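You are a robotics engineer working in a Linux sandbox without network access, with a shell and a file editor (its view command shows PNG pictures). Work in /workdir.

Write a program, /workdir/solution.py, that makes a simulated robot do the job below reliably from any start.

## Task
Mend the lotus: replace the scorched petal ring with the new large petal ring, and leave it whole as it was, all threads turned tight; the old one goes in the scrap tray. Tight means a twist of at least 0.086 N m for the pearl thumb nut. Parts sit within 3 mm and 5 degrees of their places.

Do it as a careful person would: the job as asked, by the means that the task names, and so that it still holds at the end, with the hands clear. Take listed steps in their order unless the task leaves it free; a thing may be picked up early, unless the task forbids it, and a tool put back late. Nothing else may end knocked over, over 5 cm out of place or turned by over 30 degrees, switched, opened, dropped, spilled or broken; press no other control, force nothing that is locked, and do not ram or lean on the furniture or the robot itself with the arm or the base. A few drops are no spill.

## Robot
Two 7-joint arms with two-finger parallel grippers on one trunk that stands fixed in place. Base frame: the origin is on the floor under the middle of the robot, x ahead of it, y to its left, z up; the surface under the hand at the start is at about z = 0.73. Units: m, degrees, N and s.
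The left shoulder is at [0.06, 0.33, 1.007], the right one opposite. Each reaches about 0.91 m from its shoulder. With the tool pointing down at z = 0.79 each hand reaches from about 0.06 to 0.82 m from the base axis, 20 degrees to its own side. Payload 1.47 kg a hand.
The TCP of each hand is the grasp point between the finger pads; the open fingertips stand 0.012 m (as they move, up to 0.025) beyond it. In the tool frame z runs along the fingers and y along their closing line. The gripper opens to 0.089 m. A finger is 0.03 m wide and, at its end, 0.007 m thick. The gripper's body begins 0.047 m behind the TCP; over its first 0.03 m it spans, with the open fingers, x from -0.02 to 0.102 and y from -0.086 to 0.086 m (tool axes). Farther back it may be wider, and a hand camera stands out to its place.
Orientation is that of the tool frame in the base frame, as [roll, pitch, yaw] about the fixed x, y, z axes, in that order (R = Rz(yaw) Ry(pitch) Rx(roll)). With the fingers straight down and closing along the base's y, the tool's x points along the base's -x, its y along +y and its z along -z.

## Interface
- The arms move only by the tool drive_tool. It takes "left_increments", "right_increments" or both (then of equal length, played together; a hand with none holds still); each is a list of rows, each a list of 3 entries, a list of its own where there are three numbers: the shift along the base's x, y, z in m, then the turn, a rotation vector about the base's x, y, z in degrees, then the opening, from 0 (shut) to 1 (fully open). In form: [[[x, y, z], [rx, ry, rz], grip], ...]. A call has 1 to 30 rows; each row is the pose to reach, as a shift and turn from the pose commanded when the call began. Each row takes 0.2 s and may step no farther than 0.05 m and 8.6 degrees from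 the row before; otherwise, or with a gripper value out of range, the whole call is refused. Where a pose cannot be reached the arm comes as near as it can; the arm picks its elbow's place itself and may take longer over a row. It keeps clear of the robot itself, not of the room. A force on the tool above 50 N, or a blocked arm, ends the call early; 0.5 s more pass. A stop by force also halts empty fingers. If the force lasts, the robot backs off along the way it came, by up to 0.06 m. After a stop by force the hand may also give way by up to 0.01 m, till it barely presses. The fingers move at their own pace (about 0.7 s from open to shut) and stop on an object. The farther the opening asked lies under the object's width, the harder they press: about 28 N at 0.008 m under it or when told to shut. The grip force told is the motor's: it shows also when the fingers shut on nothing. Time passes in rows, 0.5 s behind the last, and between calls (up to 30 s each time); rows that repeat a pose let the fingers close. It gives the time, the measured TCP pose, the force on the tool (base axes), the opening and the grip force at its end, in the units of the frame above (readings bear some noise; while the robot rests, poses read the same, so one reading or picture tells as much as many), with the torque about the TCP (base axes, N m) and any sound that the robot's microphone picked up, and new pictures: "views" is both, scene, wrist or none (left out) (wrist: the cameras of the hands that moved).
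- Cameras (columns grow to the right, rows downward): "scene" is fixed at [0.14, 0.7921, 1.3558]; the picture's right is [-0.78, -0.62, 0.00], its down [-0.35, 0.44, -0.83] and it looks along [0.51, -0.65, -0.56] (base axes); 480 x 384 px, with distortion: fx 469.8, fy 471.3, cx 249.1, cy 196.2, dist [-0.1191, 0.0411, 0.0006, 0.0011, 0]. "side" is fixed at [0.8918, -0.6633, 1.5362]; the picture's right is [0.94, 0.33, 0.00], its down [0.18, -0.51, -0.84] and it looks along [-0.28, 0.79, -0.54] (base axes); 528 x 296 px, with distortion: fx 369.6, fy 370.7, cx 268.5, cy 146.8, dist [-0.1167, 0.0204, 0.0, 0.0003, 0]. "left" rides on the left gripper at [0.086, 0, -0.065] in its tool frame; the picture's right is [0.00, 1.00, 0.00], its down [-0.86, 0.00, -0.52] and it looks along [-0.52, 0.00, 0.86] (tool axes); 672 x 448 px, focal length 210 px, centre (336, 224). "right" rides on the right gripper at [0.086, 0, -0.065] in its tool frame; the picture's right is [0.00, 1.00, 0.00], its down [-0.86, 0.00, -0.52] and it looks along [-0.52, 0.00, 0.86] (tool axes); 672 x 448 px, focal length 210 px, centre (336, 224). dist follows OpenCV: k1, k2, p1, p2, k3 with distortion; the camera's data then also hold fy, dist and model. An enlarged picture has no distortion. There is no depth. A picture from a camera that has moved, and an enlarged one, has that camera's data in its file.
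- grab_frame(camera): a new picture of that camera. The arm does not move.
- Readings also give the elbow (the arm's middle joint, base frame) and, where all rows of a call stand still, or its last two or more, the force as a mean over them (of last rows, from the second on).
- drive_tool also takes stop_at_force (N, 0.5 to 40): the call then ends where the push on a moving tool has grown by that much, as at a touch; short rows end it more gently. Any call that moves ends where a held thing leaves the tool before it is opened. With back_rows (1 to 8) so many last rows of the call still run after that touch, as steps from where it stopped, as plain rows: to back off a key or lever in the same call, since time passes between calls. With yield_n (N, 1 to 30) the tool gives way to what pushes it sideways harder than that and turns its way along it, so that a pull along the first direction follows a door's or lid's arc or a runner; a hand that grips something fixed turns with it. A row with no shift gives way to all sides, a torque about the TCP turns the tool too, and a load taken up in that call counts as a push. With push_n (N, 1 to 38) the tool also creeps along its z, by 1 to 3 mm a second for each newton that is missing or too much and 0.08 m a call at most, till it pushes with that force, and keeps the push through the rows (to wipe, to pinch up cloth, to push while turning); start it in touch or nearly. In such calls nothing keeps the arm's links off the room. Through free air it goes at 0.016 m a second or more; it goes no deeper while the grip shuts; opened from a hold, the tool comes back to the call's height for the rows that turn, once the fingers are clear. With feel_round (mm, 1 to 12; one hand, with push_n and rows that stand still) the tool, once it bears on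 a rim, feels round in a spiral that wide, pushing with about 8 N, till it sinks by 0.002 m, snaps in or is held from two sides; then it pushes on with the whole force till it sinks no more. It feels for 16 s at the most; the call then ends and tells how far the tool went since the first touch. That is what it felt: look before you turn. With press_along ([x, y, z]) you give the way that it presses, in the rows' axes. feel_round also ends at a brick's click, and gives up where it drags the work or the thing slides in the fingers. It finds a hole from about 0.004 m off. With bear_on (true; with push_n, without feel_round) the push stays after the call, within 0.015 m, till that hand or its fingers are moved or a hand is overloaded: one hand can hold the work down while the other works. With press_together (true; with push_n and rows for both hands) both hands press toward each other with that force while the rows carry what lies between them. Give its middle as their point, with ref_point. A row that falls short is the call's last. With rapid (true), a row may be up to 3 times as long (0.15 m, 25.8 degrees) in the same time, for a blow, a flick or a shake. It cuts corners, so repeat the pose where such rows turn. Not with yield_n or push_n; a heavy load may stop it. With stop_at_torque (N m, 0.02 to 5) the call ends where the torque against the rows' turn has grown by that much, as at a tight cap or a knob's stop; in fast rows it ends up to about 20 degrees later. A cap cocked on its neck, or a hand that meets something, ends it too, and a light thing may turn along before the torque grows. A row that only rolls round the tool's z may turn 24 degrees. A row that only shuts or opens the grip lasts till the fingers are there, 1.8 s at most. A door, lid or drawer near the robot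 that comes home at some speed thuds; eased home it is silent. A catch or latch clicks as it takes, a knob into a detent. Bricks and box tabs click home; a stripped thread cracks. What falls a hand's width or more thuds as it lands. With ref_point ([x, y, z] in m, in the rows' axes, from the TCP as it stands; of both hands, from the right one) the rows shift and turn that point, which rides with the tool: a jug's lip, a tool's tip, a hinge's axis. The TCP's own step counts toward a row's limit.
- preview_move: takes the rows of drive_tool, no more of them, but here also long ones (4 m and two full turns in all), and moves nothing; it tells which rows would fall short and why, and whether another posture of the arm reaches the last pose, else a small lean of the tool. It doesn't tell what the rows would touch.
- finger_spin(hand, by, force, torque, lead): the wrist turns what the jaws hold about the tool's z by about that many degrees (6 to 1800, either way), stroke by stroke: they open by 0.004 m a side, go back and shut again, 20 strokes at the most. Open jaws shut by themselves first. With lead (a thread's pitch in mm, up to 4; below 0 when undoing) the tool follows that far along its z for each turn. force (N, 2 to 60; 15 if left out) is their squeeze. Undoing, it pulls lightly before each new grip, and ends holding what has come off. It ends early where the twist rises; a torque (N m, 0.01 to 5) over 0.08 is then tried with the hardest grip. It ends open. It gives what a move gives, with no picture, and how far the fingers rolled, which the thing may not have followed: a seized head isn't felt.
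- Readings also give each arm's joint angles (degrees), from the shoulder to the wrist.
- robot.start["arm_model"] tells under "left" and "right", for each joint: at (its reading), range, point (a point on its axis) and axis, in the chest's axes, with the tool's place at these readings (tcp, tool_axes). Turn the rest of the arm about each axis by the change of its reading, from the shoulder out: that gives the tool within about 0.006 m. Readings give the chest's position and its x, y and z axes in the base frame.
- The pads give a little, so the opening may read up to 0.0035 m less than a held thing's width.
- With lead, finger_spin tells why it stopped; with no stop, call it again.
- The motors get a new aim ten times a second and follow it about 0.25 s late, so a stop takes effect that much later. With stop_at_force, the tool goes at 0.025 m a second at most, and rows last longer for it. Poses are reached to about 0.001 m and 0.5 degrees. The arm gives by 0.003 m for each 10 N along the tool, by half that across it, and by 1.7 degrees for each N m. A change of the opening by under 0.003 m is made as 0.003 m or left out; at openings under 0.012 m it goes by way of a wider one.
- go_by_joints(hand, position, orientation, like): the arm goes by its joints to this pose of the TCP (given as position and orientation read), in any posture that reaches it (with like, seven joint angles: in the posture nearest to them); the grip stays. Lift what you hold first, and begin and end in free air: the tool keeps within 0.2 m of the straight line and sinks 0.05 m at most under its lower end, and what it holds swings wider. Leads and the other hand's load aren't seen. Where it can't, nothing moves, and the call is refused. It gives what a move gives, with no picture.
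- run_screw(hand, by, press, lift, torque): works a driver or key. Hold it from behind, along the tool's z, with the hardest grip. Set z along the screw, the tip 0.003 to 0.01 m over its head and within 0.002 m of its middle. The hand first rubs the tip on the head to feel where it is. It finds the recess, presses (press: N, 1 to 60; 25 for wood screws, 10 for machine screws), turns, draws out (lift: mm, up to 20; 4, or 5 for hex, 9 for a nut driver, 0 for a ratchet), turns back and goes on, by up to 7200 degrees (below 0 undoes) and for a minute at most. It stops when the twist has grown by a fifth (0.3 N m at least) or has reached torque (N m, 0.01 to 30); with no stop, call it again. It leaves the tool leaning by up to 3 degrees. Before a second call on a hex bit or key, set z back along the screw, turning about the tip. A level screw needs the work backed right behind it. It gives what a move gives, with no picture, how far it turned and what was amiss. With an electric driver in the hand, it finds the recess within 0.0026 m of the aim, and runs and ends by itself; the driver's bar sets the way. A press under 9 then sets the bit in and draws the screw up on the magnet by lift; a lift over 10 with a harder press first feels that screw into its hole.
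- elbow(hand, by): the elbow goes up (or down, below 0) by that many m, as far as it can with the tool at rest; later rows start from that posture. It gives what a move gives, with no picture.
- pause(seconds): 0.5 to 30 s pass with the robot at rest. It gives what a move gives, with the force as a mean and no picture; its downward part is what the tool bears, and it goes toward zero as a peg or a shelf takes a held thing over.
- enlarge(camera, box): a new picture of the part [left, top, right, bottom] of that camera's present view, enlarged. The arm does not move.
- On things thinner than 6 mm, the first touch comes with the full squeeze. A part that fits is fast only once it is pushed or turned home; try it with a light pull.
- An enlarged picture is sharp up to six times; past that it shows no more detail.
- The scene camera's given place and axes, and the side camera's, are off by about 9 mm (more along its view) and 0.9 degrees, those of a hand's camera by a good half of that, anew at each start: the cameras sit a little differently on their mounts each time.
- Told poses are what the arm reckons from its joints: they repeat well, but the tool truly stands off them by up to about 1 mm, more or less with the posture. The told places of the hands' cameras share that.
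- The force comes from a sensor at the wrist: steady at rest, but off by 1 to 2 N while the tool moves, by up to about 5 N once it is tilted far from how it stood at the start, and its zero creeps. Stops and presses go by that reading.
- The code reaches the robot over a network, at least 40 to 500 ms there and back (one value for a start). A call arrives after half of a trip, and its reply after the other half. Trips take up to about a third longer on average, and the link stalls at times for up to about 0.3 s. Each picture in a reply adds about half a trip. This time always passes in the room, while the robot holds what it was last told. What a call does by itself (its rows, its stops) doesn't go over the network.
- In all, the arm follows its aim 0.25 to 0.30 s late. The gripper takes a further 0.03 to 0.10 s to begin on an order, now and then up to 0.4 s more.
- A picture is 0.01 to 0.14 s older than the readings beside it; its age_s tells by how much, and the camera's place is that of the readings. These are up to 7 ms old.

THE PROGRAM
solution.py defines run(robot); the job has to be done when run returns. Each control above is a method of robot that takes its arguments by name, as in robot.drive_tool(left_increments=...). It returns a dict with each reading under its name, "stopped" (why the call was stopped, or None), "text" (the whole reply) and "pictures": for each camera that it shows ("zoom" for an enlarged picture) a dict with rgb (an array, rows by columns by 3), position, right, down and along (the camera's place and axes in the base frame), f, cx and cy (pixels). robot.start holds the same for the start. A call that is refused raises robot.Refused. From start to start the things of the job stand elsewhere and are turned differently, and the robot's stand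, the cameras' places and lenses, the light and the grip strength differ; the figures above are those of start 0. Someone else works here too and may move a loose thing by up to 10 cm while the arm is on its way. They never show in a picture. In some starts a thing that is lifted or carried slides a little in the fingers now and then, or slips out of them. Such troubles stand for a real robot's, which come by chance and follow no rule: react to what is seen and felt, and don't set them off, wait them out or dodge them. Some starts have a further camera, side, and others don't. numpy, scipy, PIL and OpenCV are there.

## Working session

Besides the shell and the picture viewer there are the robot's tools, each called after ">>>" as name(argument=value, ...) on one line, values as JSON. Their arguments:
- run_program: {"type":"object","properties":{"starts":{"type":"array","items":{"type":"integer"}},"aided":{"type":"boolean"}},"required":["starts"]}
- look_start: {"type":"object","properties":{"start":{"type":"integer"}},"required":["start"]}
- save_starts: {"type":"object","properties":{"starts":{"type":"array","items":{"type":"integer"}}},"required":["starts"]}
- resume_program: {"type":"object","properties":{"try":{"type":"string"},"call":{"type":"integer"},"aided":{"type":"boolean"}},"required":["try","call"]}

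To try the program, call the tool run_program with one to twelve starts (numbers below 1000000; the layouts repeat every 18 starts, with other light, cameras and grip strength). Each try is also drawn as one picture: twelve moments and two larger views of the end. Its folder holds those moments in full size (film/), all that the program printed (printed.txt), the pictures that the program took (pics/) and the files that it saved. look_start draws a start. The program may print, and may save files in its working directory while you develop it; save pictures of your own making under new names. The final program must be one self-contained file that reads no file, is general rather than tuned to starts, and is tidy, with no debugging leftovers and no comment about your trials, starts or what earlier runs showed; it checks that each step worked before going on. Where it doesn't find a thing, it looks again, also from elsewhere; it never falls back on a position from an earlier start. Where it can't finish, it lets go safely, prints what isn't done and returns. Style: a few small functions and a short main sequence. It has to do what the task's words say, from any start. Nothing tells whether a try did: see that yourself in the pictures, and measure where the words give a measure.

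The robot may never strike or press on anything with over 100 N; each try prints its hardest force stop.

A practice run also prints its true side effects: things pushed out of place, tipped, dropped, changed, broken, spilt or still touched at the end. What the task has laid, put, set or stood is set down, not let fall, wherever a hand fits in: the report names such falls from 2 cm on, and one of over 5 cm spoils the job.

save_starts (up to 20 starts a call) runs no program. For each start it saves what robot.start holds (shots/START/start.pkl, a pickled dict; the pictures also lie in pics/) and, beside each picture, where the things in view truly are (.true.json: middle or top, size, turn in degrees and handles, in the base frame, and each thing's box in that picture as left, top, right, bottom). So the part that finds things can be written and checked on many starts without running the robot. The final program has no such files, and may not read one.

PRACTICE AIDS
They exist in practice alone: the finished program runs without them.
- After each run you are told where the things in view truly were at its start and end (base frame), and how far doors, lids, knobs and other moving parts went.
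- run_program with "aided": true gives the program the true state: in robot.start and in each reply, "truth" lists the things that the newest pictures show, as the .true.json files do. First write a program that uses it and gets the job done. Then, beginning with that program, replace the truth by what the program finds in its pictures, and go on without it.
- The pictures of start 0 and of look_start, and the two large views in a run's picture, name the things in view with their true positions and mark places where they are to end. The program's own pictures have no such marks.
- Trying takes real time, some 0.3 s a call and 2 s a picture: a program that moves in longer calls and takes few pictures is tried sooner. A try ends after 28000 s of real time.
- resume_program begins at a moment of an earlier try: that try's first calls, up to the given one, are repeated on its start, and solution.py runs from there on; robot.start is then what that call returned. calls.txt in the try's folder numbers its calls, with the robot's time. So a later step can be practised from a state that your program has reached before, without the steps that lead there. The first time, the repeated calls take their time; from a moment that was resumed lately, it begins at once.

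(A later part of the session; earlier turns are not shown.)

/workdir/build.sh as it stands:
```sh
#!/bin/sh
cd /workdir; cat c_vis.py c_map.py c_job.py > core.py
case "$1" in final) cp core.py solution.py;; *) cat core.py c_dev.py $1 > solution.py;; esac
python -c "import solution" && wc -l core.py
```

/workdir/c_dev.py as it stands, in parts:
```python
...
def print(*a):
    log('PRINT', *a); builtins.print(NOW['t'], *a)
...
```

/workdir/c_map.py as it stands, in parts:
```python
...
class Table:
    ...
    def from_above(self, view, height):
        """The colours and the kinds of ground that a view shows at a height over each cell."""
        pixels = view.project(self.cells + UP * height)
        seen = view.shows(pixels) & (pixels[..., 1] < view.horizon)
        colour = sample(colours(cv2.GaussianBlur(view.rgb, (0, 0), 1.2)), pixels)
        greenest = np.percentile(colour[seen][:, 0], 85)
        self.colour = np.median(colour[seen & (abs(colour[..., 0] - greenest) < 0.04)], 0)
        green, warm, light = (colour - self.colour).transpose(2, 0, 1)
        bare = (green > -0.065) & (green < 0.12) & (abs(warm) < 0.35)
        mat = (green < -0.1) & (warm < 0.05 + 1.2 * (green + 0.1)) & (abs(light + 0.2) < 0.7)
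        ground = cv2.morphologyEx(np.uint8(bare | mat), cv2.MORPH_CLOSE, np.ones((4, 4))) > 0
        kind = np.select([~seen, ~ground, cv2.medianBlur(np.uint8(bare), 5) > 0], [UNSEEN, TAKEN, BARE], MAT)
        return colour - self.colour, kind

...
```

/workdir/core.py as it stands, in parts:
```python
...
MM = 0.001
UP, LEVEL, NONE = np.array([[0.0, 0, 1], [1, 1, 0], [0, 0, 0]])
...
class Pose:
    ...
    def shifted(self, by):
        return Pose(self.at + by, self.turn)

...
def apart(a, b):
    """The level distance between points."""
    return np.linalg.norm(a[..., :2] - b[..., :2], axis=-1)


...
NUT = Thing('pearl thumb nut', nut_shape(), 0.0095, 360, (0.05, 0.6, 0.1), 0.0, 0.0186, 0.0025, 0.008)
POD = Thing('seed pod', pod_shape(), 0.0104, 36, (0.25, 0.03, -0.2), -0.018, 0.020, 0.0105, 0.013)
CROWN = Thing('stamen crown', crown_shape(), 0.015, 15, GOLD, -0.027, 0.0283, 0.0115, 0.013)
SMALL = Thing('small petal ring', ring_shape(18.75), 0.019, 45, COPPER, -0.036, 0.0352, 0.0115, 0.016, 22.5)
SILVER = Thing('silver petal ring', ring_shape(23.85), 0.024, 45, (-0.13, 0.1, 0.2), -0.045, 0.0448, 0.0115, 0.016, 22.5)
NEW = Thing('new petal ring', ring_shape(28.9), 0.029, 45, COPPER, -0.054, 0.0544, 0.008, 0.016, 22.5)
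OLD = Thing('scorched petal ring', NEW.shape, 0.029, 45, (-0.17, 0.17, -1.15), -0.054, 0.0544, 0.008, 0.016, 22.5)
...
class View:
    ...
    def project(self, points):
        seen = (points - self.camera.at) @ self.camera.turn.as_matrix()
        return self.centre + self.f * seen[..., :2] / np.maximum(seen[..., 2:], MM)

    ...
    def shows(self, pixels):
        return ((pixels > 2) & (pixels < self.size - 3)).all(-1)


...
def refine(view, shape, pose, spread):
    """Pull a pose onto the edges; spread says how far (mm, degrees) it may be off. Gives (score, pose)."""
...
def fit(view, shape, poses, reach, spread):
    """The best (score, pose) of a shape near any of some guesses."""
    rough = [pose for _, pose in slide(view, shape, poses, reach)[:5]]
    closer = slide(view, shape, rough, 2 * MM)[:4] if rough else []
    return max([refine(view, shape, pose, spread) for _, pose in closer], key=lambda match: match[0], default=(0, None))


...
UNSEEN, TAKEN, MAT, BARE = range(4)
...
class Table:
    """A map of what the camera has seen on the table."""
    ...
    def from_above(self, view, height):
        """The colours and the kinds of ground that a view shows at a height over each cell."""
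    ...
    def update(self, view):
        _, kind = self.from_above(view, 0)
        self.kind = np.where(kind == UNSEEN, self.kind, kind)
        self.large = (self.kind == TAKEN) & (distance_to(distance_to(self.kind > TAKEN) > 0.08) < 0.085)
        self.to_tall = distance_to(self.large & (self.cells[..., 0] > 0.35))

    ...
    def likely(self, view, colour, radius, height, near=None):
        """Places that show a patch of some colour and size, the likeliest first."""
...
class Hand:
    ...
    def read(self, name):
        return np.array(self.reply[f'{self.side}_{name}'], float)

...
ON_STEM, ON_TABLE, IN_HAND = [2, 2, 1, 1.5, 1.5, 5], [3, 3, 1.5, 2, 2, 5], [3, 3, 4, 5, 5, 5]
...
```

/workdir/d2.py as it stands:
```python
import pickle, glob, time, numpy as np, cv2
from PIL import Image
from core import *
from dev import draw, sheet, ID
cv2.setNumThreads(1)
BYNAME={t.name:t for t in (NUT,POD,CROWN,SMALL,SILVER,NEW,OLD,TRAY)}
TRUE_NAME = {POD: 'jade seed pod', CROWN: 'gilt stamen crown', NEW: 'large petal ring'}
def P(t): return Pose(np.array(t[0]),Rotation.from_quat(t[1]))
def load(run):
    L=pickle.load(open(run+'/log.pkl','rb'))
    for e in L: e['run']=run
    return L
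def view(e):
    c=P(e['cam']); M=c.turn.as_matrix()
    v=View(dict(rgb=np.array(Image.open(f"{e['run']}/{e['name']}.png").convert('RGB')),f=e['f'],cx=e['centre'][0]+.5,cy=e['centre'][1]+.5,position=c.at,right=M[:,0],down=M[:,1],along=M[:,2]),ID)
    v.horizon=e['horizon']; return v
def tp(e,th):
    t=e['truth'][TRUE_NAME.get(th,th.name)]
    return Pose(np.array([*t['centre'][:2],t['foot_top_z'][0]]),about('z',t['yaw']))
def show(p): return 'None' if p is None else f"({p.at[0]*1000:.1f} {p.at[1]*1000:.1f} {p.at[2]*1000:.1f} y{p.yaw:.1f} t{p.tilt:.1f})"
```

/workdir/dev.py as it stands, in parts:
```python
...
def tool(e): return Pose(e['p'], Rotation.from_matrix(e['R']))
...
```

View /workdir/v/e1.png

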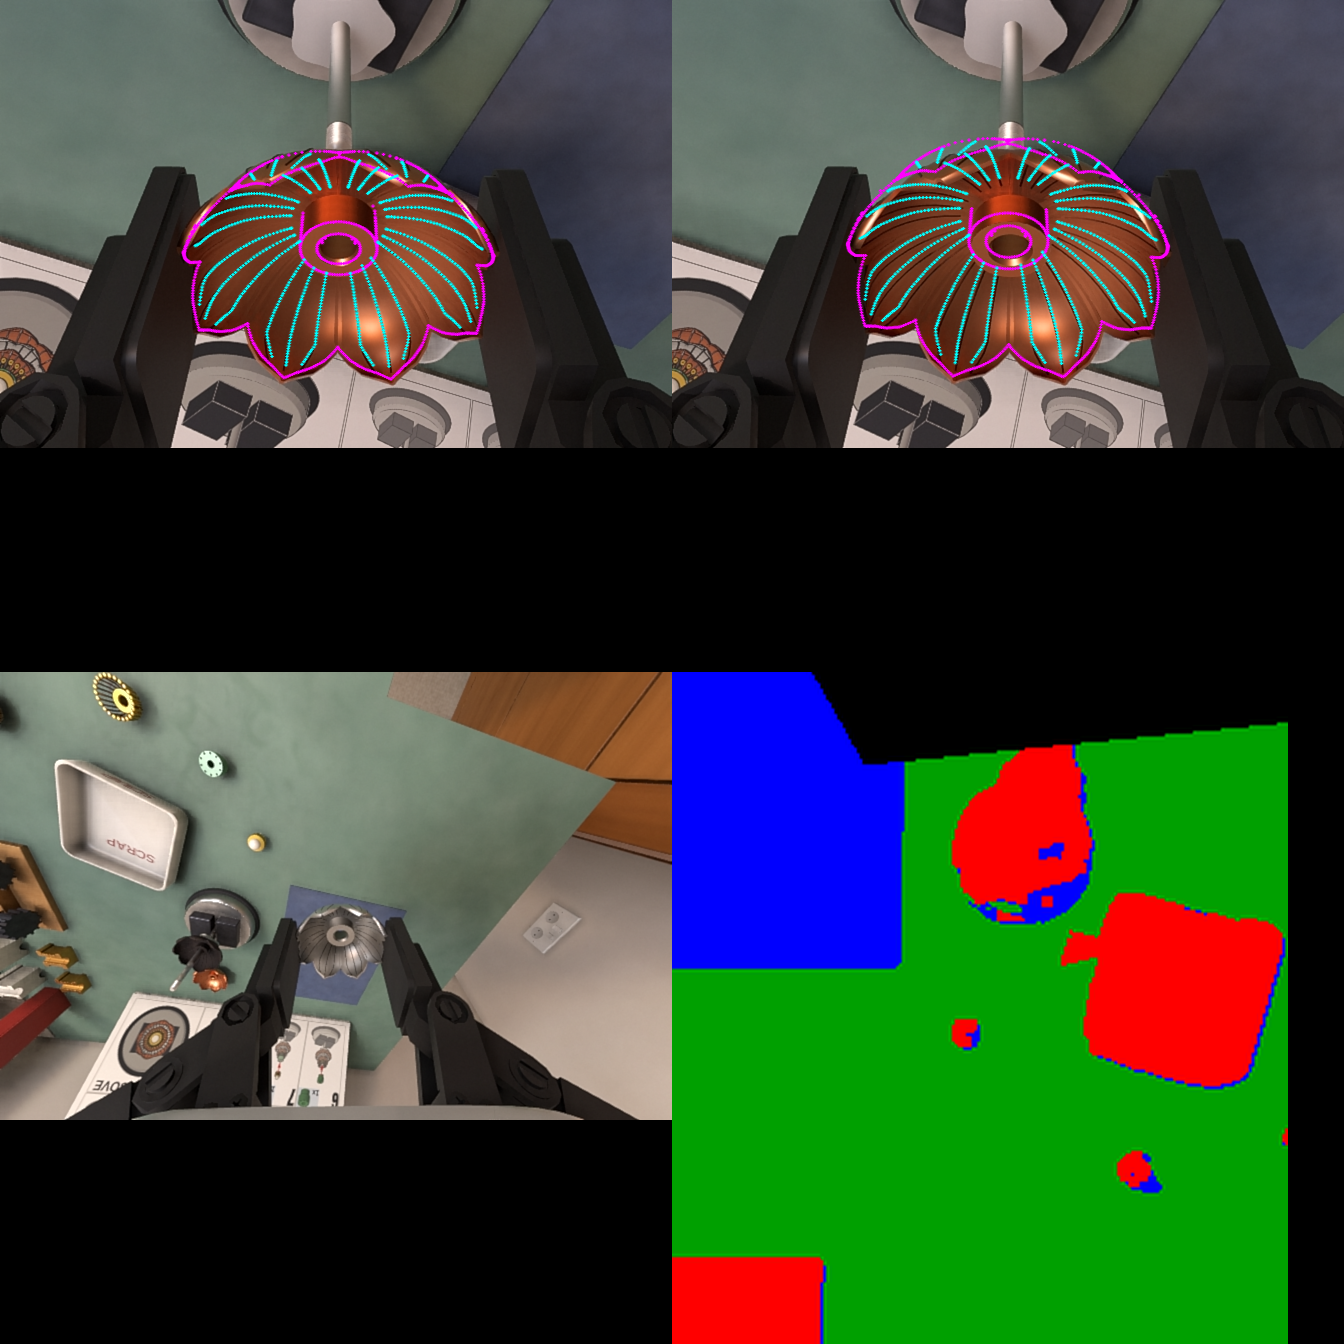

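```bash
cd /workdir && export OMP_NUM_THREADS=1 && cat > e9.py <<'E'
from d2 import *
import collections,sys
R=collections.defaultdict(list); light=[]
for run in sorted(glob.glob('runs/016*')):
    L=load(run); T=Table()
    for k,e in enumerate(L):
        if 'wide' not in e['name'] or k%2: continue
        v=view(e); T.update(v); col,kind=T.from_above(v,0.012)
        b=cv2.erode(np.uint8(kind==BARE),np.ones((9,9)))>0
        hp=col[...,2]-cv2.medianBlur(np.uint8(np.clip(col[...,2]*80+128,0,255)),41)/80+128/80
        light.append((np.percentile(col[b][:,2],99.9),np.percentile(hp[b],99.9)))
        for th in (NUT,POD,CROWN,SMALL,SILVER,NEW,OLD):
            t=e['truth'].get(TRUE_NAME.get(th,th.name))
            if not t or t['centre'][2]>0.746: continue
            c=np.array(t['centre']); px=v.project(c)
            if not v.shows(px) or px[1]>v.horizon-15 or min(px[0],672-px[0],px[1])<20: continue
            m=apart(T.cells,c)<th.radius*.8
            P_=T.likely(v,th.colour,th.radius,0.01); rank=next((i for i,p in enumerate(P_) if apart(p,c)<0.008+th.radius/2),9)
            R[th.name].append((np.mean(kind[m]==TAKEN),*col[m].mean(0),rank,np.linalg.norm(v.camera.at-c),int(run.split('start')[1]),k,hp[m].mean()))
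pickle.dump(dict(R),open('R.pkl','wb'))
print(np.round(np.percentile(light,[50,90,100],axis=0),2))
for n,r in R.items():
    r=np.array(r); print(n,len(r),'taken',np.round(np.percentile(r[:,0],[0,5,25,50]),2),'ranks',np.bincount(r[:,4].astype(int),minlength=10)[[0,1,2,3,4,5,9]])
r=np.array(R[POD.name]); print(np.round(r[np.argsort(r[:,0])][::4],2)[:22])
E
time python e9.py
```

```text
[[0.23 0.12]
 [0.41 0.26]
 [0.55 0.53]]
new petal ring 34 taken [0.84 0.95 1.   1.  ] ranks [34  0  0  0  0  0  0]
pearl thumb nut 84 taken [0.   0.16 0.69 0.88] ranks [35 30  5  1  2  1 10]
seed pod 76 taken [0.   0.   0.93 0.98] ranks [64  0  0  0  0  0 12]
stamen crown 64 taken [0.18 0.67 0.92 0.99] ranks [53  6  4  0  0  0  1]
small petal ring 39 taken [0.96 1.   1.   1.  ] ranks [29 10  0  0  0  0  0]
silver petal ring 28 taken [0.69 0.73 0.85 0.89] ranks [25  1  2  0  0  0  0]
scorched petal ring 19 taken [0.98 1.   1.   1.  ] ranks [15  4  0  0  0  0  0]
[[ 0.0e+00 -1.0e-02 -1.0e-01  3.2e-01  9.0e+00  3.9e-01  1.4e+01  3.2e+01
   2.9e-01]
 [ 0.0e+00 -1.0e-02 -7.0e-02  3.7e-01  9.0e+00  4.2e-01  2.5e+01  2.6e+01
   2.9e-01]
 [ 0.0e+00  1.1e-01 -2.0e-02  2.1e-01  9.0e+00  4.3e-01  3.0e+01  3.4e+01
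   9.0e-02]
 [ 7.5e-01  1.5e-01 -3.0e-02  1.2e-01  0.0e+00  4.2e-01  2.3e+01  3.4e+01
   9.0e-02]
 [ 9.3e-01  1.9e-01  3.0e-02  5.0e-02  0.0e+00  2.6e-01  3.0e+01  6.0e+01
   1.0e-02]
 [ 9.5e-01  2.1e-01  4.0e-02 -6.0e-02  0.0e+00  2.9e-01  3.1e+01  4.6e+01
  -1.0e-02]
 [ 9.5e-01  2.1e-01  2.0e-02  4.0e-02  0.0e+00  2.6e-01  2.3e+01  6.0e+01
   2.0e-02]
 [ 9.5e-01  2.0e-01  2.0e-02 -1.0e-01  0.0e+00  2.8e-01  2.5e+01  2.4e+01
   0.0e+00]
 [ 9.5e-01  2.0e-01  6.0e-02  1.7e-01  0.0e+00  2.6e-01  4.0e+00  5.8e+01
   5.0e-02]
 [ 9.8e-01  2.1e-01  5.0e-02 -0.0e+00  0.0e+00  2.5e-01  2.9e+01  2.2e+01
   3.0e-02]
 [ 9.8e-01  2.0e-01  6.0e-02  2.4e-01  0.0e+00  2.7e-01  4.0e+00  5.4e+01
   2.0e-02]
 [ 1.0e+00  2.1e-01  1.0e-02 -1.0e-02  0.0e+00  2.7e-01  2.0e+01  2.8e+01
  -4.0e-02]
 [ 1.0e+00  1.8e-01  1.0e-02 -7.0e-02  0.0e+00  3.0e-01  2.5e+01  1.6e+01
  -1.4e-01]
 [ 1.0e+00  2.1e-01  5.0e-02 -1.0e-01  0.0e+00  2.7e-01  2.9e+01  2.8e+01
  -1.0e-02]
 [ 1.0e+00  1.7e-01  0.0e+00 -4.0e-02  0.0e+00  2.9e-01  2.7e+01  1.6e+01
  -1.1e-01]
 [ 1.0e+00  2.3e-01  6.0e-02 -1.2e-01  0.0e+00  2.9e-01  2.1e+01  1.4e+01
  -3.0e-02]
 [ 1.0e+00  2.0e-01  2.0e-02  5.0e-02  0.0e+00  2.8e-01  3.1e+01  5.4e+01
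  -5.0e-02]
 [ 1.0e+00  2.0e-01  3.0e-02 -5.0e-02  0.0e+00  3.2e-01  3.0e+01  4.8e+01
  -1.1e-01]
 [ 1.0e+00  2.1e-01  1.0e-01  1.6e-01  0.0e+00  2.8e-01  4.0e+00  4.8e+01
   1.2e-01]]
real	0m51.740s
user	0m49.258s
sys	0m2.417s
```

```bash
cd /workdir && export OMP_NUM_THREADS=1 && python - <<'E'
s=open('c_map.py').read()
old="        bare = (green > -0.065) & (green < 0.12) & (abs(warm) < 0.35)\n"
new="        gleam = cv2.morphologyEx(np.float32(light), cv2.MORPH_TOPHAT, np.ones((15, 15)))\n        bare = (green > -0.065) & (green < 0.12) & (abs(warm) < 0.35) & (gleam < 0.22)\n"
if old in s: open('c_map.py','w').write(s.replace(old,new))
E
./build.sh && sed -i '$d' e9.py && cat >> e9.py <<'E'
np.set_printoptions(suppress=True,linewidth=200)
for th in (POD,NUT,CROWN):
    r=np.array(R[th.name]); print(th.name); print(np.round(r[r[:,4]>5],2))
E
python e9.py
```

```text
1175 core.py
[[0.23 0.12]
 [0.37 0.19]
 [0.46 0.53]]
new petal ring 34 taken [0.84 0.96 1.   1.  ] ranks [34  0  0  0  0  0  0]
pearl thumb nut 84 taken [0.89 0.93 1.   1.  ] ranks [56 23  4  0  0  0  1]
seed pod 76 taken [0.   0.41 0.93 0.98] ranks [68  3  1  0  0  0  4]
stamen crown 64 taken [0.66 0.71 0.92 0.99] ranks [54  7  2  0  0  0  1]
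small petal ring 39 taken [0.99 1.   1.   1.  ] ranks [29 10  0  0  0  0  0]
silver petal ring 28 taken [0.69 0.73 0.85 0.89] ranks [25  1  2  0  0  0  0]
scorched petal ring 19 taken [0.98 1.   1.   1.  ] ranks [15  4  0  0  0  0  0]
seed pod
[[ 0.43  0.05 -0.1   0.22  9.    0.44 20.   34.    0.15]
 [ 0.    0.11 -0.02  0.21  9.    0.43 30.   34.    0.09]
 [ 0.   -0.    0.01  0.04  9.    0.26 31.   62.    0.02]
 [ 0.    0.08 -0.06  0.49  9.    0.42  4.   34.    0.26]]
pearl thumb nut
[[ 1.   -0.1   0.19  0.23  9.    0.27 23.   46.    0.44]]
stamen crown
[[ 0.68 -0.03  0.26  0.23  9.    0.43 29.   34.    0.14]]
```

```bash
cd /workdir && export OMP_NUM_THREADS=1 && cat > e10.py <<'E'
from d2 import *
import collections,sys
rng=np.random.default_rng(1); R=collections.defaultdict(list)
for run in sorted(glob.glob('runs/016*'))[int(sys.argv[1])::2][:4]:
    for k,e in enumerate(load(run)):
        if e.get('thing') and e['guess'][0][2]>0.853 and e['ok']:
            th=BYNAME[e['thing']]; v=view(e); good=P(e['fits'][-1][1:]); tool=P(e['tool'])
            for rep in range(2):
                a=rng.uniform(0,6.28); d=rng.uniform(3,7)*MM
                g=good.shifted(tool.turn.apply([d*np.cos(a),0,d*np.sin(a)]))
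                s,p=fit(v,th.shape,[g.shifted(UP*r*MM) for r in np.arange(-7.5,8,2.5)],0.008,IN_HAND)
                s2,p2=refine(v,th.shape,p,IN_HAND)
                R[th.name].append((e['fits'][-1][0],s,apart(p.at,good.at)/MM,s2,apart(p2.at,good.at)/MM))
for n,r in R.items():
    r=np.array(r); print(n[:8],len(r),'logged',r[:,0].min().round(2),'once',r[:,1].min().round(2),r[:,2].max().round(2),'twice',r[:,3].min().round(2),r[:,4].max().round(2))
E
(python e10.py 0 > o0.txt &  python e10.py 1 > o1.txt; wait); cat o0.txt o1.txt; cat runs/016*/log.txt | grep ' see .* n=4 ' | grep OK | awk '{for(i=1;i<=NF;i++) if($i=="ERR") printf "%s:%s,%s,%s ", $4,$(i+1),$(i+2),$(i+3)}' | fold -w 200
```

```text
new peta 6 logged 0.6 once 0.6 0.06 twice 0.59 0.06
silver p 6 logged 0.61 once 0.61 0.03 twice 0.61 0.04
small pe 6 logged 0.62 once 0.61 0.03 twice 0.6 0.05
stamen c 6 logged 0.63 once 0.63 0.02 twice 0.63 0.05
seed pod 6 logged 0.66 once 0.67 0.06 twice 0.66 0.09
pearl th 6 logged 0.67 once 0.68 0.12 twice 0.66 0.08
new peta 10 logged 0.61 once 0.6 0.09 twice 0.6 0.15
silver p 10 logged 0.61 once 0.61 0.04 twice 0.6 0.06
small pe 8 logged 0.61 once 0.61 0.03 twice 0.61 0.04
stamen c 8 logged 0.67 once 0.66 0.05 twice 0.66 0.07
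seed pod 8 logged 0.69 once 0.7 0.05 twice 0.68 0.03
pearl th 8 logged 0.64 once 0.64 0.08 twice 0.63 0.15
new:0.2,0.4,0.0 silver:0.1,0.5,0.3 small:0.2,0.7,0.9 stamen:0.8,0.6,1.1 seed:-0.3,-0.1,1.2 pearl:-0.5,0.0,1.5 new:-1.1,-2.0,0.9 silver:-1.0,-1.3,0.9 small:-1.0,-1.5,0.5 stamen:-0.8,-1.1,0.0 seed:-1.1,
-1.2,0.5 pearl:-1.7,-1.2,0.8 new:0.6,0.2,0.7 new:0.4,0.5,0.2 silver:0.1,0.7,0.4 small:-0.1,-0.2,0.1 stamen:0.3,0.4,-0.1 seed:0.1,0.3,-0.1 pearl:-0.4,-0.8,1.2 new:-0.2,0.2,1.4 silver:-0.3,-0.1,1.3 smal
l:0.2,0.3,0.6 stamen:0.2,0.3,0.6 seed:-0.3,0.5,1.6 pearl:-0.3,-0.4,1.8 new:0.5,0.1,0.5 silver:0.1,-0.5,1.3 small:-0.6,-0.2,0.8 stamen:-0.1,-0.3,-0.2 seed:-0.1,-0.7,0.3 pearl:-0.3,-0.4,0.7 new:0.3,-0.7
,0.4 silver:-0.1,0.5,0.5 small:0.3,-0.3,0.5 stamen:-0.6,-0.6,-0.5 seed:0.2,-0.1,0.8 pearl:-0.7,-0.2,0.6 new:-0.7,0.1,-0.7 silver:-1.1,1.3,-0.2 silver:-1.0,0.6,-0.5 small:-1.1,0.2,0.1 stamen:-1.2,0.8,-
1.0 seed:-1.4,0.2,0.0 pearl:-1.7,0.7,-0.1 new:0.1,-0.8,0.3 silver:-1.0,-0.6,0.1 small:0.0,-1.2,-0.1 stamen:-0.3,-0.5,-0.3 seed:-0.6,-0.7,0.0 pearl:-1.3,-1.1,-0.4 new:0.5,-0.0,-0.4 silver:-0.2,0.5,0.1 
small:0.2,0.6,-0.7 stamen:-0.5,-0.0,-0.6 seed:-0.5,0.1,-0.4 pearl:-0.7,0.7,0.6 new:-0.5,-0.2,0.4 silver:-0.4,-0.1,0.3 small:-0.1,-0.2,0.2 stamen:-0.4,0.5,-0.2 seed:-0.4,0.2,0.2 pearl:-0.1,-0.2,0.7 new
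:0.4,-0.0,0.9 silver:0.3,-0.1,1.0 small:0.2,-0.1,0.4 stamen:0.1,-0.1,1.7 seed:0.2,-0.5,1.4 pearl:0.3,-0.4,1.5 
```

```bash
cd /workdir && cp c_job.py c_job_v2.py && grep -E 'inspect|see.*crown' runs/016_start21/log.txt | grep crown | cut -c1-130 && sed -n '/^CARRY/,/^# -* the nut/p' c_job.py
```

```text
  18.6   inspect 003 stamen crown 0.58 (647.1 129.8 813.1 y7.7 t0.4) ERR -0.9 -0.1 0.1 yaw -0.3 truetilt 0
 213.7   see 012 stamen crown OK 0.61 (647.5 129.8 812.8 y7.7 t0.1) ERR -0.5 -0.2 -0.2 yaw -0.3 truetilt 0 n=3 0.7s
 234.6   see 015 stamen crown OK 0.68 (543.3 23.3 728.7 y14.9 t0.5) ERR -0.7 0.3 -1.3 yaw -0.1 truetilt 0 n=546 7.3s
 508.2   see 054 stamen crown OK 0.69 (543.4 23.4 728.8 y14.9 t0.5) ERR -0.5 0.4 -1.2 yaw -0.1 truetilt 0 n=546 7.5s
 523.0   see 056 stamen crown OK 0.69 (544.2 23.2 730.1 y14.9 t0.3) ERR 0.2 0.2 0.1 yaw -0.1 truetilt 0 n=9 0.9s
 533.0   see 057 stamen crown OK 0.69 (647.4 130.4 858.9 y22.6 t0.3) ERR 0.3 0.4 -0.1 yaw 0.6 truetilt 0 n=4 0.8s
 547.2   see 058 stamen crown OK 0.61 (648.0 130.0 812.8 y5.8 t0.3) ERR 0.0 0.1 -0.2 yaw -0.2 truetilt 0 n=3 0.8s
 746.3   inspect 071 stamen crown 0.55 (647.6 129.9 813.0 y5.6 t0.6) ERR -0.4 -0.0 0.0 yaw 0.6 truetilt 0
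CARRY = TABLE + 0.19
NUT_FOOT = TABLE + 0.11
STEM_TIP = NUT_FOOT + 0.008
OVER_LOTUS = NUT_FOOT + 0.053
USUAL_POSTURE = [17, -5, 0, 100, 0, 85, -155]
LOTUS_OUTLINE = [(0.05, 0.045), (0.03, 0.1), (0.01, 0.13)]      # radius and height
LOOKOUTS = [overhead(0.52, 0.2, 1.08, 22), overhead(0.64, 0.17, 1.04, 22), overhead(0.38, 0.12, 1.0),
            overhead(0.6, 0.1, 0.98, 180), overhead(0.55, -0.05, 1.0), overhead(0.52, 0.33, 1.0)]


class Bench:
    """The working hand, its camera, and what is known of the things on the table."""

    def __init__(self, robot):
        self.hand = Hand(robot, 'left')
        self.camera, self.table = Camera(self.hand), Table()
        self.stem = None        # the tight nut's foot
        self.seats = {}         # where the parts belong on the stem
        self.last = self.hand.last
        self.strokes = 0        # that it took to get the nut off
        self.tight = False
        self.favourite = EASY_TWIST     # another twist is favoured when a step has to be repeated


def awkwardness(pose, favourite=EASY_TWIST):
    """A penalty for a pose that the arm reaches badly or not at all."""
    turned, (least, most) = twist(pose), (15, 345) if pose.tilt > 147 else (65, 125)
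    beyond = apart(within_reach(pose).at, pose.at) / MM
    return 0.1 * abs(turned - favourite) + 1000 * (not least < turned < most) + 4 * beyond


def crowding(bench, points, to_things):
    """A penalty for points of the hand that come near the lotus or other things."""
    table, height = bench.table, points[:, 2] - TABLE
    gaps = [np.maximum(table.under(to_things, points), 0.5 * (height - 0.026)), table.under(table.to_tall, points)]
    gaps += [np.maximum(apart(points, bench.stem) - radius, height - top) for radius, top in LOTUS_OUTLINE]
    gap = np.min(gaps, 0) / MM
    return 2 * max(0, 20 - gap.min()) + 10 * np.maximum(0, 6 - gap).sum()


def kept_over(pose, points, floor):
    """The pose, raised if some of its points would lie under a floor."""
    return pose.shifted(UP * max(0, floor - pose.place(points)[:, 2].min()))


def roomiest(bench, options, opening, ignored=NONE, radius=0.0):
    """Of (penalty, pose) options, the pose that best keeps the hand clear of all but the thing at a place."""
    points, to_things = hand_points(opening), bench.table.to_things(ignored, radius)
    favourite = twist(bench.hand.aim) if bench.hand.load else bench.favourite
    least, best = np.inf, None
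    for penalty, pose in sorted(options, key=lambda option: option[0]):
        if penalty < least:
            raised = kept_over(pose, points, TABLE)
            penalty += 4 * (raised.at - pose.at)[2] / MM + awkwardness(raised, favourite)
            penalty += crowding(bench, raised.place(points), to_things)
            least, best = (penalty, raised) if penalty < least else (least, best)
    return best


def travel(bench, goal):
    """Go to a pose above all things, and turn the wrist at the end of the way that has more room."""
    start = bench.hand.aim
    height = OVER_LOTUS if apart(start.at, goal.at) < 0.01 and not bench.hand.load else CARRY
    ends = [within_reach(pose.raised_to(max(height, pose.at[2]))) for pose in (start, goal)]
    roomy = max(ends, key=lambda pose: bench.table.under(bench.table.to_tall, pose.at)).at
    turning = [Pose(roomy, about('z', heading(roomy) - heading(pose.at)) * pose.turn) for pose in ends]
    stops = [ends[0], turning[0], Pose(roomy, down(turning[1].yaw)), turning[1], ends[1], goal]
    bench.hand.move(*[stop for before, stop in zip([start] + stops, stops)
                      if stop is goal or not np.allclose((before.inv() * stop).place(np.eye(3)), np.eye(3), atol=MM)])


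def vantage(bench, at):
    """A pose that points the hand, and with it the camera, at a place on the table."""
    options = [(lean, Pose(at * LEVEL + UP * TABLE, down(yaw, lean)) * Pose(UP * (TABLE - CARRY) / np.cos(np.radians(lean)), UNTURNED))
               for yaw in range(0, 360, 15) for lean in (0, 10, 20, 30)]
    return roomiest(bench, options, bench.hand.opening)


def go_home(hand):
    """Rise, and go to the first lookout in the arm's usual posture."""
    home = LOOKOUTS[0]
    hand.go(hand.aim.raised_to(max(home.at[2], hand.aim.at[2])))
    hand.adopt(hand.robot.go_by_joints(hand=hand.side, position=home.at.tolist(), like=USUAL_POSTURE,
                                       orientation=home.turn.as_euler('xyz', degrees=True).tolist()))


def survey(bench, pose):
    """Bring the map up to date from a pose."""
    travel(bench, pose)
    view = bench.camera.wide()
    bench.table.update(view)
    return view


# ---------------------------------------------------------------- finding things

ON_STEM, ON_TABLE, IN_HAND = [2, 2, 1, 1.5, 1.5, 5], [3, 3, 1.5, 2, 2, 5], [3, 3, 4, 5, 5, 5]
LOOK_ALIKES = {NUT: POD, POD: NUT, NEW: OLD, OLD: NEW}


def recognise(bench, thing, guesses, reach, spread):
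    """Look closely for a thing near some poses; give its pose if its outline and colour are there."""
    view = bench.camera.close(guesses[0].place(UP * 0.01), thing.radius + reach + 0.01)
    if thing is TRAY:
        rough = [pose for _, pose in slide(view, thing.shape, guesses, reach, 1.0, 0.3)[:3]]
        return next((pose for score, pose in (rough and slide(view, thing.shape, rough, 3 * MM, 1.0, 0.3)) if score > 0.6), None)
    score, pose = fit(view, thing.shape, guesses, reach, spread)
    enough = 0.2 if thing is OLD else 0.45
    if thing.flat and enough / 3 < score < enough:
        enough, (score, pose) = enough + 0.1, fit(view, thing.shape, leaning(pose), 0.004, IN_HAND)
    if score < enough:
        return None
    colour = sample(colours(view.rgb), view.project(pose.place(thing.shape.skin[None, ::20]))).mean((0, 1))
    own, other = (np.linalg.norm((colour - bench.table.colour - one.colour) / [0.15, 0.45, 1.2])
                  for one in (thing, LOOK_ALIKES.get(thing, thing)))
    return pose if own <= min(2, other) else None


def find(bench, thing):
    """Look for a thing on the table: where it was last, and then from several lookouts."""
    last = [bench.last[thing].at * LEVEL + UP * TABLE] if thing in bench.last else []
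    turns = standing(thing) + ([] if thing is TRAY else toppled(thing))
    for lookout in [vantage(bench, place) for place in last] + LOOKOUTS:
        view = survey(bench, lookout)
        for place in last + bench.table.likely(view, thing.colour, thing.radius, 0.01, *last):
            pose = recognise(bench, thing, [resting(thing, place, turn) for turn in turns], 0.008 + thing.radius / 2, ON_TABLE)
            if pose:
                bench.last[thing] = pose
                return pose
    raise Unfinished(f'the {thing.name} is not to be seen')


def look_at_stem(bench, part):
    """The pose of a part if it is on the stem, whether seated or caught higher up."""
    bench.hand.grip(max(0.04, part.width + 0.012))
    heights = np.arange(NUT_FOOT + part.seat, STEM_TIP + MM, 0.003)
    for twisted, tried, spread in ((35, heights[:1], ON_STEM), (35, heights, IN_HAND), (95, heights, IN_HAND)):
        travel(bench, overhead(*bench.stem[:2], OVER_LOTUS, twisted))
        guesses = [Pose(bench.stem, turn).raised_to(height) for height in tried for turn in standing(part)]
        pose = recognise(bench, part, guesses, 0.005, spread)
        if pose and is_on_stem(bench, pose):
            return pose


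def is_on_stem(bench, pose):
    return apart(pose.at, bench.stem) < 0.005 and pose.at[2] > TABLE + 0.04


def whereabouts(bench, part):
    last = bench.last.get(part)
    pose = look_at_stem(bench, part) if last and apart(last.at, bench.stem) < 0.05 else None
    bench.last[part] = pose or find(bench, part)
    return bench.last[part]


def inspect(bench, parts):
    """The poses of the lotus's parts, from the nut down, each as far as those above it leave it in sight."""
    bench.hand.grip(0.06)
    travel(bench, overhead(*bench.stem[:2], OVER_LOTUS))
    view, poses, cover = bench.camera.close(bench.stem - UP * 0.015, 0.042), {}, np.zeros((0, 3))
    for part in parts:
        foot = (poses[NUT].at if poses else bench.stem) * LEVEL + UP * (NUT_FOOT + part.seat)
        covered = part.shape._replace(skin=np.r_[part.shape.skin, cover - foot], normals=np.r_[part.shape.normals, 0 * cover])
        score, poses[part] = fit(view, covered, [Pose(foot, turn) for turn in standing(part)], 0.002 if poses else 0.012, ON_STEM)
        if score < 0.3:
            raise Unfinished(f'the {part.name} is not to be seen on the lotus')
        cover = np.r_[cover, poses[part].place(part.shape.skin)]
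    return poses


def find_lotus(bench, top):
    """Find the lotus by its golden crown and its top part, and note how all its parts sit."""
    for lookout in LOOKOUTS:
        view = survey(bench, lookout)
        for place in bench.table.likely(view, GOLD, CROWN.radius, 0.095):
            pose = recognise(bench, top, [Pose(place, UNTURNED).raised_to(NUT_FOOT)], 0.025, ON_STEM)
            if pose:
                bench.stem = pose.at
                bench.seats = inspect(bench, UPPER_PARTS)
                bench.stem = np.mean([seat.at for seat in bench.seats.values()], 0) * LEVEL + UP * NUT_FOOT
                staggered = about('z', bench.seats[SILVER].yaw + NEW.period / 2)
                bench.seats[NEW] = Pose(bench.stem + UP * NEW.seat, staggered)
                bench.last.update({OLD if part is NEW else part: seat for part, seat in bench.seats.items()})
                return True


# ---------------------------------------------------------------- taking and putting

def grasps(part, pose, leans):
    """(penalty, pose) of the hand for the ways to take a part; a fallen part is taken so that it can be stood up."""
    axis, tip = pose.turn.apply(UP), finger_length(part.width)
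    if abs(axis[2]) > 0.8:
        yaws = pose.yaw + part.flat + np.arange(0, 360, min(part.period, 45))
    else:
        yaws = np.degrees(np.arctan2(axis[1], axis[0])) + np.array([0, 180, -15, 15, 165, 195])
    for yaw, lean in product(yaws, leans):
        if axis[2] > 0.8:
            point, pad = pose.place(UP * (part.bite + 0.006)), [0, 0, tip - 0.006]
        else:
            point, pad = pose.place(UP * part.belt), [np.sign(lean) * min(0.008, part.radius - 0.01), 0, tip - 0.006]
            point[2] = max(point[2], TABLE + 0.007)
        turn = down(yaw, lean)
        x, y, z = turn.inv().apply(axis)
        upright = np.degrees(np.arctan2(-x, -z))
        left_over = abs(upright - np.clip(upright, LOW_LEAN, HIGH_LEAN))
        yield abs(lean) + 3 * left_over + 50 * abs(y), Pose(point - turn.apply(pad), turn)


def ease(hand, zero):
    """Give way to a push from the side."""
    for _ in range(4):
        side = (hand.force - zero) * LEVEL
        if np.linalg.norm(side) > 1.8:
            hand.shift(side * 0.18 * MM)


def close_on(hand, part, pose, grasp):
    """Go down to a grasp with care and grip; give the force that the free hand read there."""
    zero = hand.force
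    if not hand.go(grasp, step=0.005, stop_at_force=4) or (hand.force - zero)[2] > 1.5:
        if hand.pose.at[2] > grasp.at[2] + 0.005:
            raise Unfinished(f'the fingers met something on the way to the {part.name}')
        hand.move(hand.pose.shifted(UP * 1.3 * MM))
    zero = hand.force
    hand.grip(part.width - 0.003)
    if not hand.holds(part):
        raise Unfinished(f'the fingers missed the {part.name}')
    hold = hand.pose.inv() * pose
    hand.load, hand.hold = part, hold.shifted(np.array([0, -hold.place(UP * part.belt)[1], 0]))
    return zero


def take_off(bench, part, pose):
    """Take a part off the stem."""
    hand = bench.hand
    grasp = min((grasp for _, grasp in grasps(part, Pose(pose.at, about('z', pose.yaw)), [0])), key=awkwardness)
    hand.grip(part.width + 0.012)
    hand.move(grasp.raised_to(hand.aim.at[2]))
    zero = close_on(hand, part, pose, grasp)
    ease(hand, zero)
    if part is NUT:
        unscrew(bench, zero)
    if not hand.shift(UP * (STEM_TIP + 0.003 - (hand.aim * hand.hold).at[2]), step=0.005, stop_at_force=10):
        hand.release()
        raise Unfinished(f'the {part.name} sticks on the stem')


def pick_up(bench, part, pose):
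    """Take a part from the table, after a last look from just above it."""
    hand, opening, leans = bench.hand, part.width + 0.014, range(-HIGH_LEAN, HIGH_LEAN + 1, 5)
    survey(bench, vantage(bench, pose.at))
    grasp = roomiest(bench, grasps(part, pose, leans), opening, pose.place(UP * 0.01), 1.2 * part.radius + 0.012)
    hand.grip(opening)
    travel(bench, grasp.shifted(UP * 0.03))
    spins = [0] if part is NUT else [-4, 0, 4]
    seen = recognise(bench, part, [Pose(pose.at + UP * rise, about('z', spin) * pose.turn)
                                   for rise in (0, 0.002, 0.004) for spin in spins], 0.008, ON_TABLE)
    if not seen:
        raise Unfinished(f'the {part.name} is no longer where it was')
    grasp = min((option for _, option in grasps(part, seen, leans)), key=lambda option: (option.turn * grasp.turn.inv()).magnitude())
    grasp = kept_over(grasp, hand_points(opening), max(TABLE, seen.place(part.shape.skin)[:, 2].min()) - MM)
    if apart(within_reach(grasp).at, grasp.at) > 0.003:
        raise Unfinished(f'the {part.name} lies out of reach')
    hand.move(grasp.raised_to(hand.aim.at[2]))
    close_on(hand, part, seen, grasp)
    hand.move(hand.aim.shifted(UP * 0.012))


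def take(bench, part, pose):
    (take_off if is_on_stem(bench, pose) else pick_up)(bench, part, pose)


def releases(hand, spots):
    """(penalty, pose) of the hand for setting its part on one of some spots: upright, or else on its side."""
    lying = [resting(hand.load, NONE, down(0, lean) * hand.hold.turn) for lean in range(LOW_LEAN, HIGH_LEAN + 1, 5)]
    tilts = [(pose.tilt if pose.tilt < 32 else 50 + abs(pose.tilt - 88), pose * hand.hold.inv()) for pose in lying]
    for (tilt, pose), yaw in product(sorted(tilts, key=lambda option: option[0])[:7], range(0, 360, 15)):
        turned = Pose(NONE, about('z', yaw)) * pose
        yield from ((3 * tilt + 5 * rank, turned.shifted(spot)) for rank, spot in enumerate(spots))


def set_down(bench, spots, ignored=0.0):
    """Set the held part down on the best of some spots, and let go once it rests there."""
    hand, part = bench.hand, bench.hand.load
    goal = roomiest(bench, releases(hand, spots), part.width + 0.012, spots[0], ignored)
    travel(bench, goal.shifted(UP * 0.012))
    if hand.go(goal.shifted(-UP * 0.012), step=0.002, stop_at_force=2) or hand.pose.at[2] > goal.at[2] + 0.009:
        raise Unfinished(f'the {part.name} did not come to rest where it should')
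    hand.release()
    hand.move(hand.aim.shifted(UP * 0.02))


def free_spots(bench):
    """Bare places near the lotus, on the robot's side of it, the best first."""
    table = bench.table
    from_stem, room = apart(table.cells, bench.stem), distance_to(table.kind != BARE)
    cost = (from_stem + 10 * np.maximum(0, 0.07 - room) + 10 * np.maximum(0, 0.135 - from_stem)
            + 3 * np.maximum(0, abs(apart(table.cells, SHOULDER) - 0.47) - 0.12) + 2 * np.maximum(0, 0.2 - table.to_tall)
            + np.maximum(0, table.cells[..., 0] - bench.stem[0] + 0.06))
    return table.peaks(1 / cost, 0.04, 0)


def park(bench):
    survey(bench, vantage(bench, free_spots(bench)[0]))
    set_down(bench, free_spots(bench))


def over_stem(bench):
    """Hold the part upright just over the stem's tip, turned as it belongs; give the force that the free hand reads."""
    hand, part = bench.hand, bench.hand.load

    def hover():
        feet = [Pose(bench.stem, about('z', bench.seats[part].yaw + spin)).raised_to(STEM_TIP + 0.007)
                for spin in np.arange(0, 360, 10 if part is NUT else part.period)]
        return min((foot * hand.hold.inv() for foot in feet), key=awkwardness)

    travel(bench, hover().shifted(UP * 0.005))
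    held = hand.pose * hand.hold
    seen = recognise(bench, part, [held.shifted(UP * rise * MM) for rise in (0, -2.5, -5, 2.5)], 0.006, IN_HAND)
    if not seen or seen.tilt > 12:
        raise Unfinished(f'the {part.name} sits askew in the fingers')
    hand.hold = hand.pose.inv() * (seen if seen.tilt > 3 else Pose(seen.at, about('z', seen.yaw)))
    if part is NUT and 180 - hover().tilt > 5:
        raise Unfinished(f'the {part.name} sits askew in the fingers')
    hand.move(hover())
    return hand.force


def feel_down(hand, depth, zero):
    """Lower the held part over the stem's tip, giving way sideways, and searching round where it is blocked."""
    start = hand.aim.at
    search = (polar(1 + turn // 360, turn, 0) * MM for turn in range(0, 6000, 137))
    for _ in range(40):
        push, left = hand.force - zero, hand.aim.at[2] - start[2] + depth
        side, sideways = push * LEVEL, np.hypot(*push[:2])
        if push[2] > 2:
            hand.shift(UP * 2.5 * MM)
            hand.shift(unit(side) * 0.6 * MM if sideways > 0.7 else (start + next(search) - hand.aim.at) * LEVEL)
        elif left < 0.1 * MM and sideways < 1.5:
            return
        else:
            hand.shift(side * 0.18 * MM * (sideways > 0.8) - UP * np.clip(left, 0, 2 * MM) * (sideways < 2))
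    raise Unfinished(f'the {hand.load.name} does not go onto the stem')


def put_on(bench):
    """Slide the held part down the stem until it rests on what is below."""
    hand, part = bench.hand, bench.hand.load
    zero = over_stem(bench)
    seat = hand.aim.at[2] - (hand.aim * hand.hold).at[2] + NUT_FOOT + part.seat
    hand.shift(-UP * 0.004)
    feel_down(hand, 0.014, zero)
    if hand.go(hand.aim.raised_to(seat + 0.003), step=0.004, trust=0, stop_at_force=4):
        hand.go(hand.aim.raised_to(seat - 0.004), step=0.001, trust=0, stop_at_force=2)
    hand.release()
    hand.move(hand.aim.raised_to(OVER_LOTUS))


# ---------------------------------------------------------------- the nut
```

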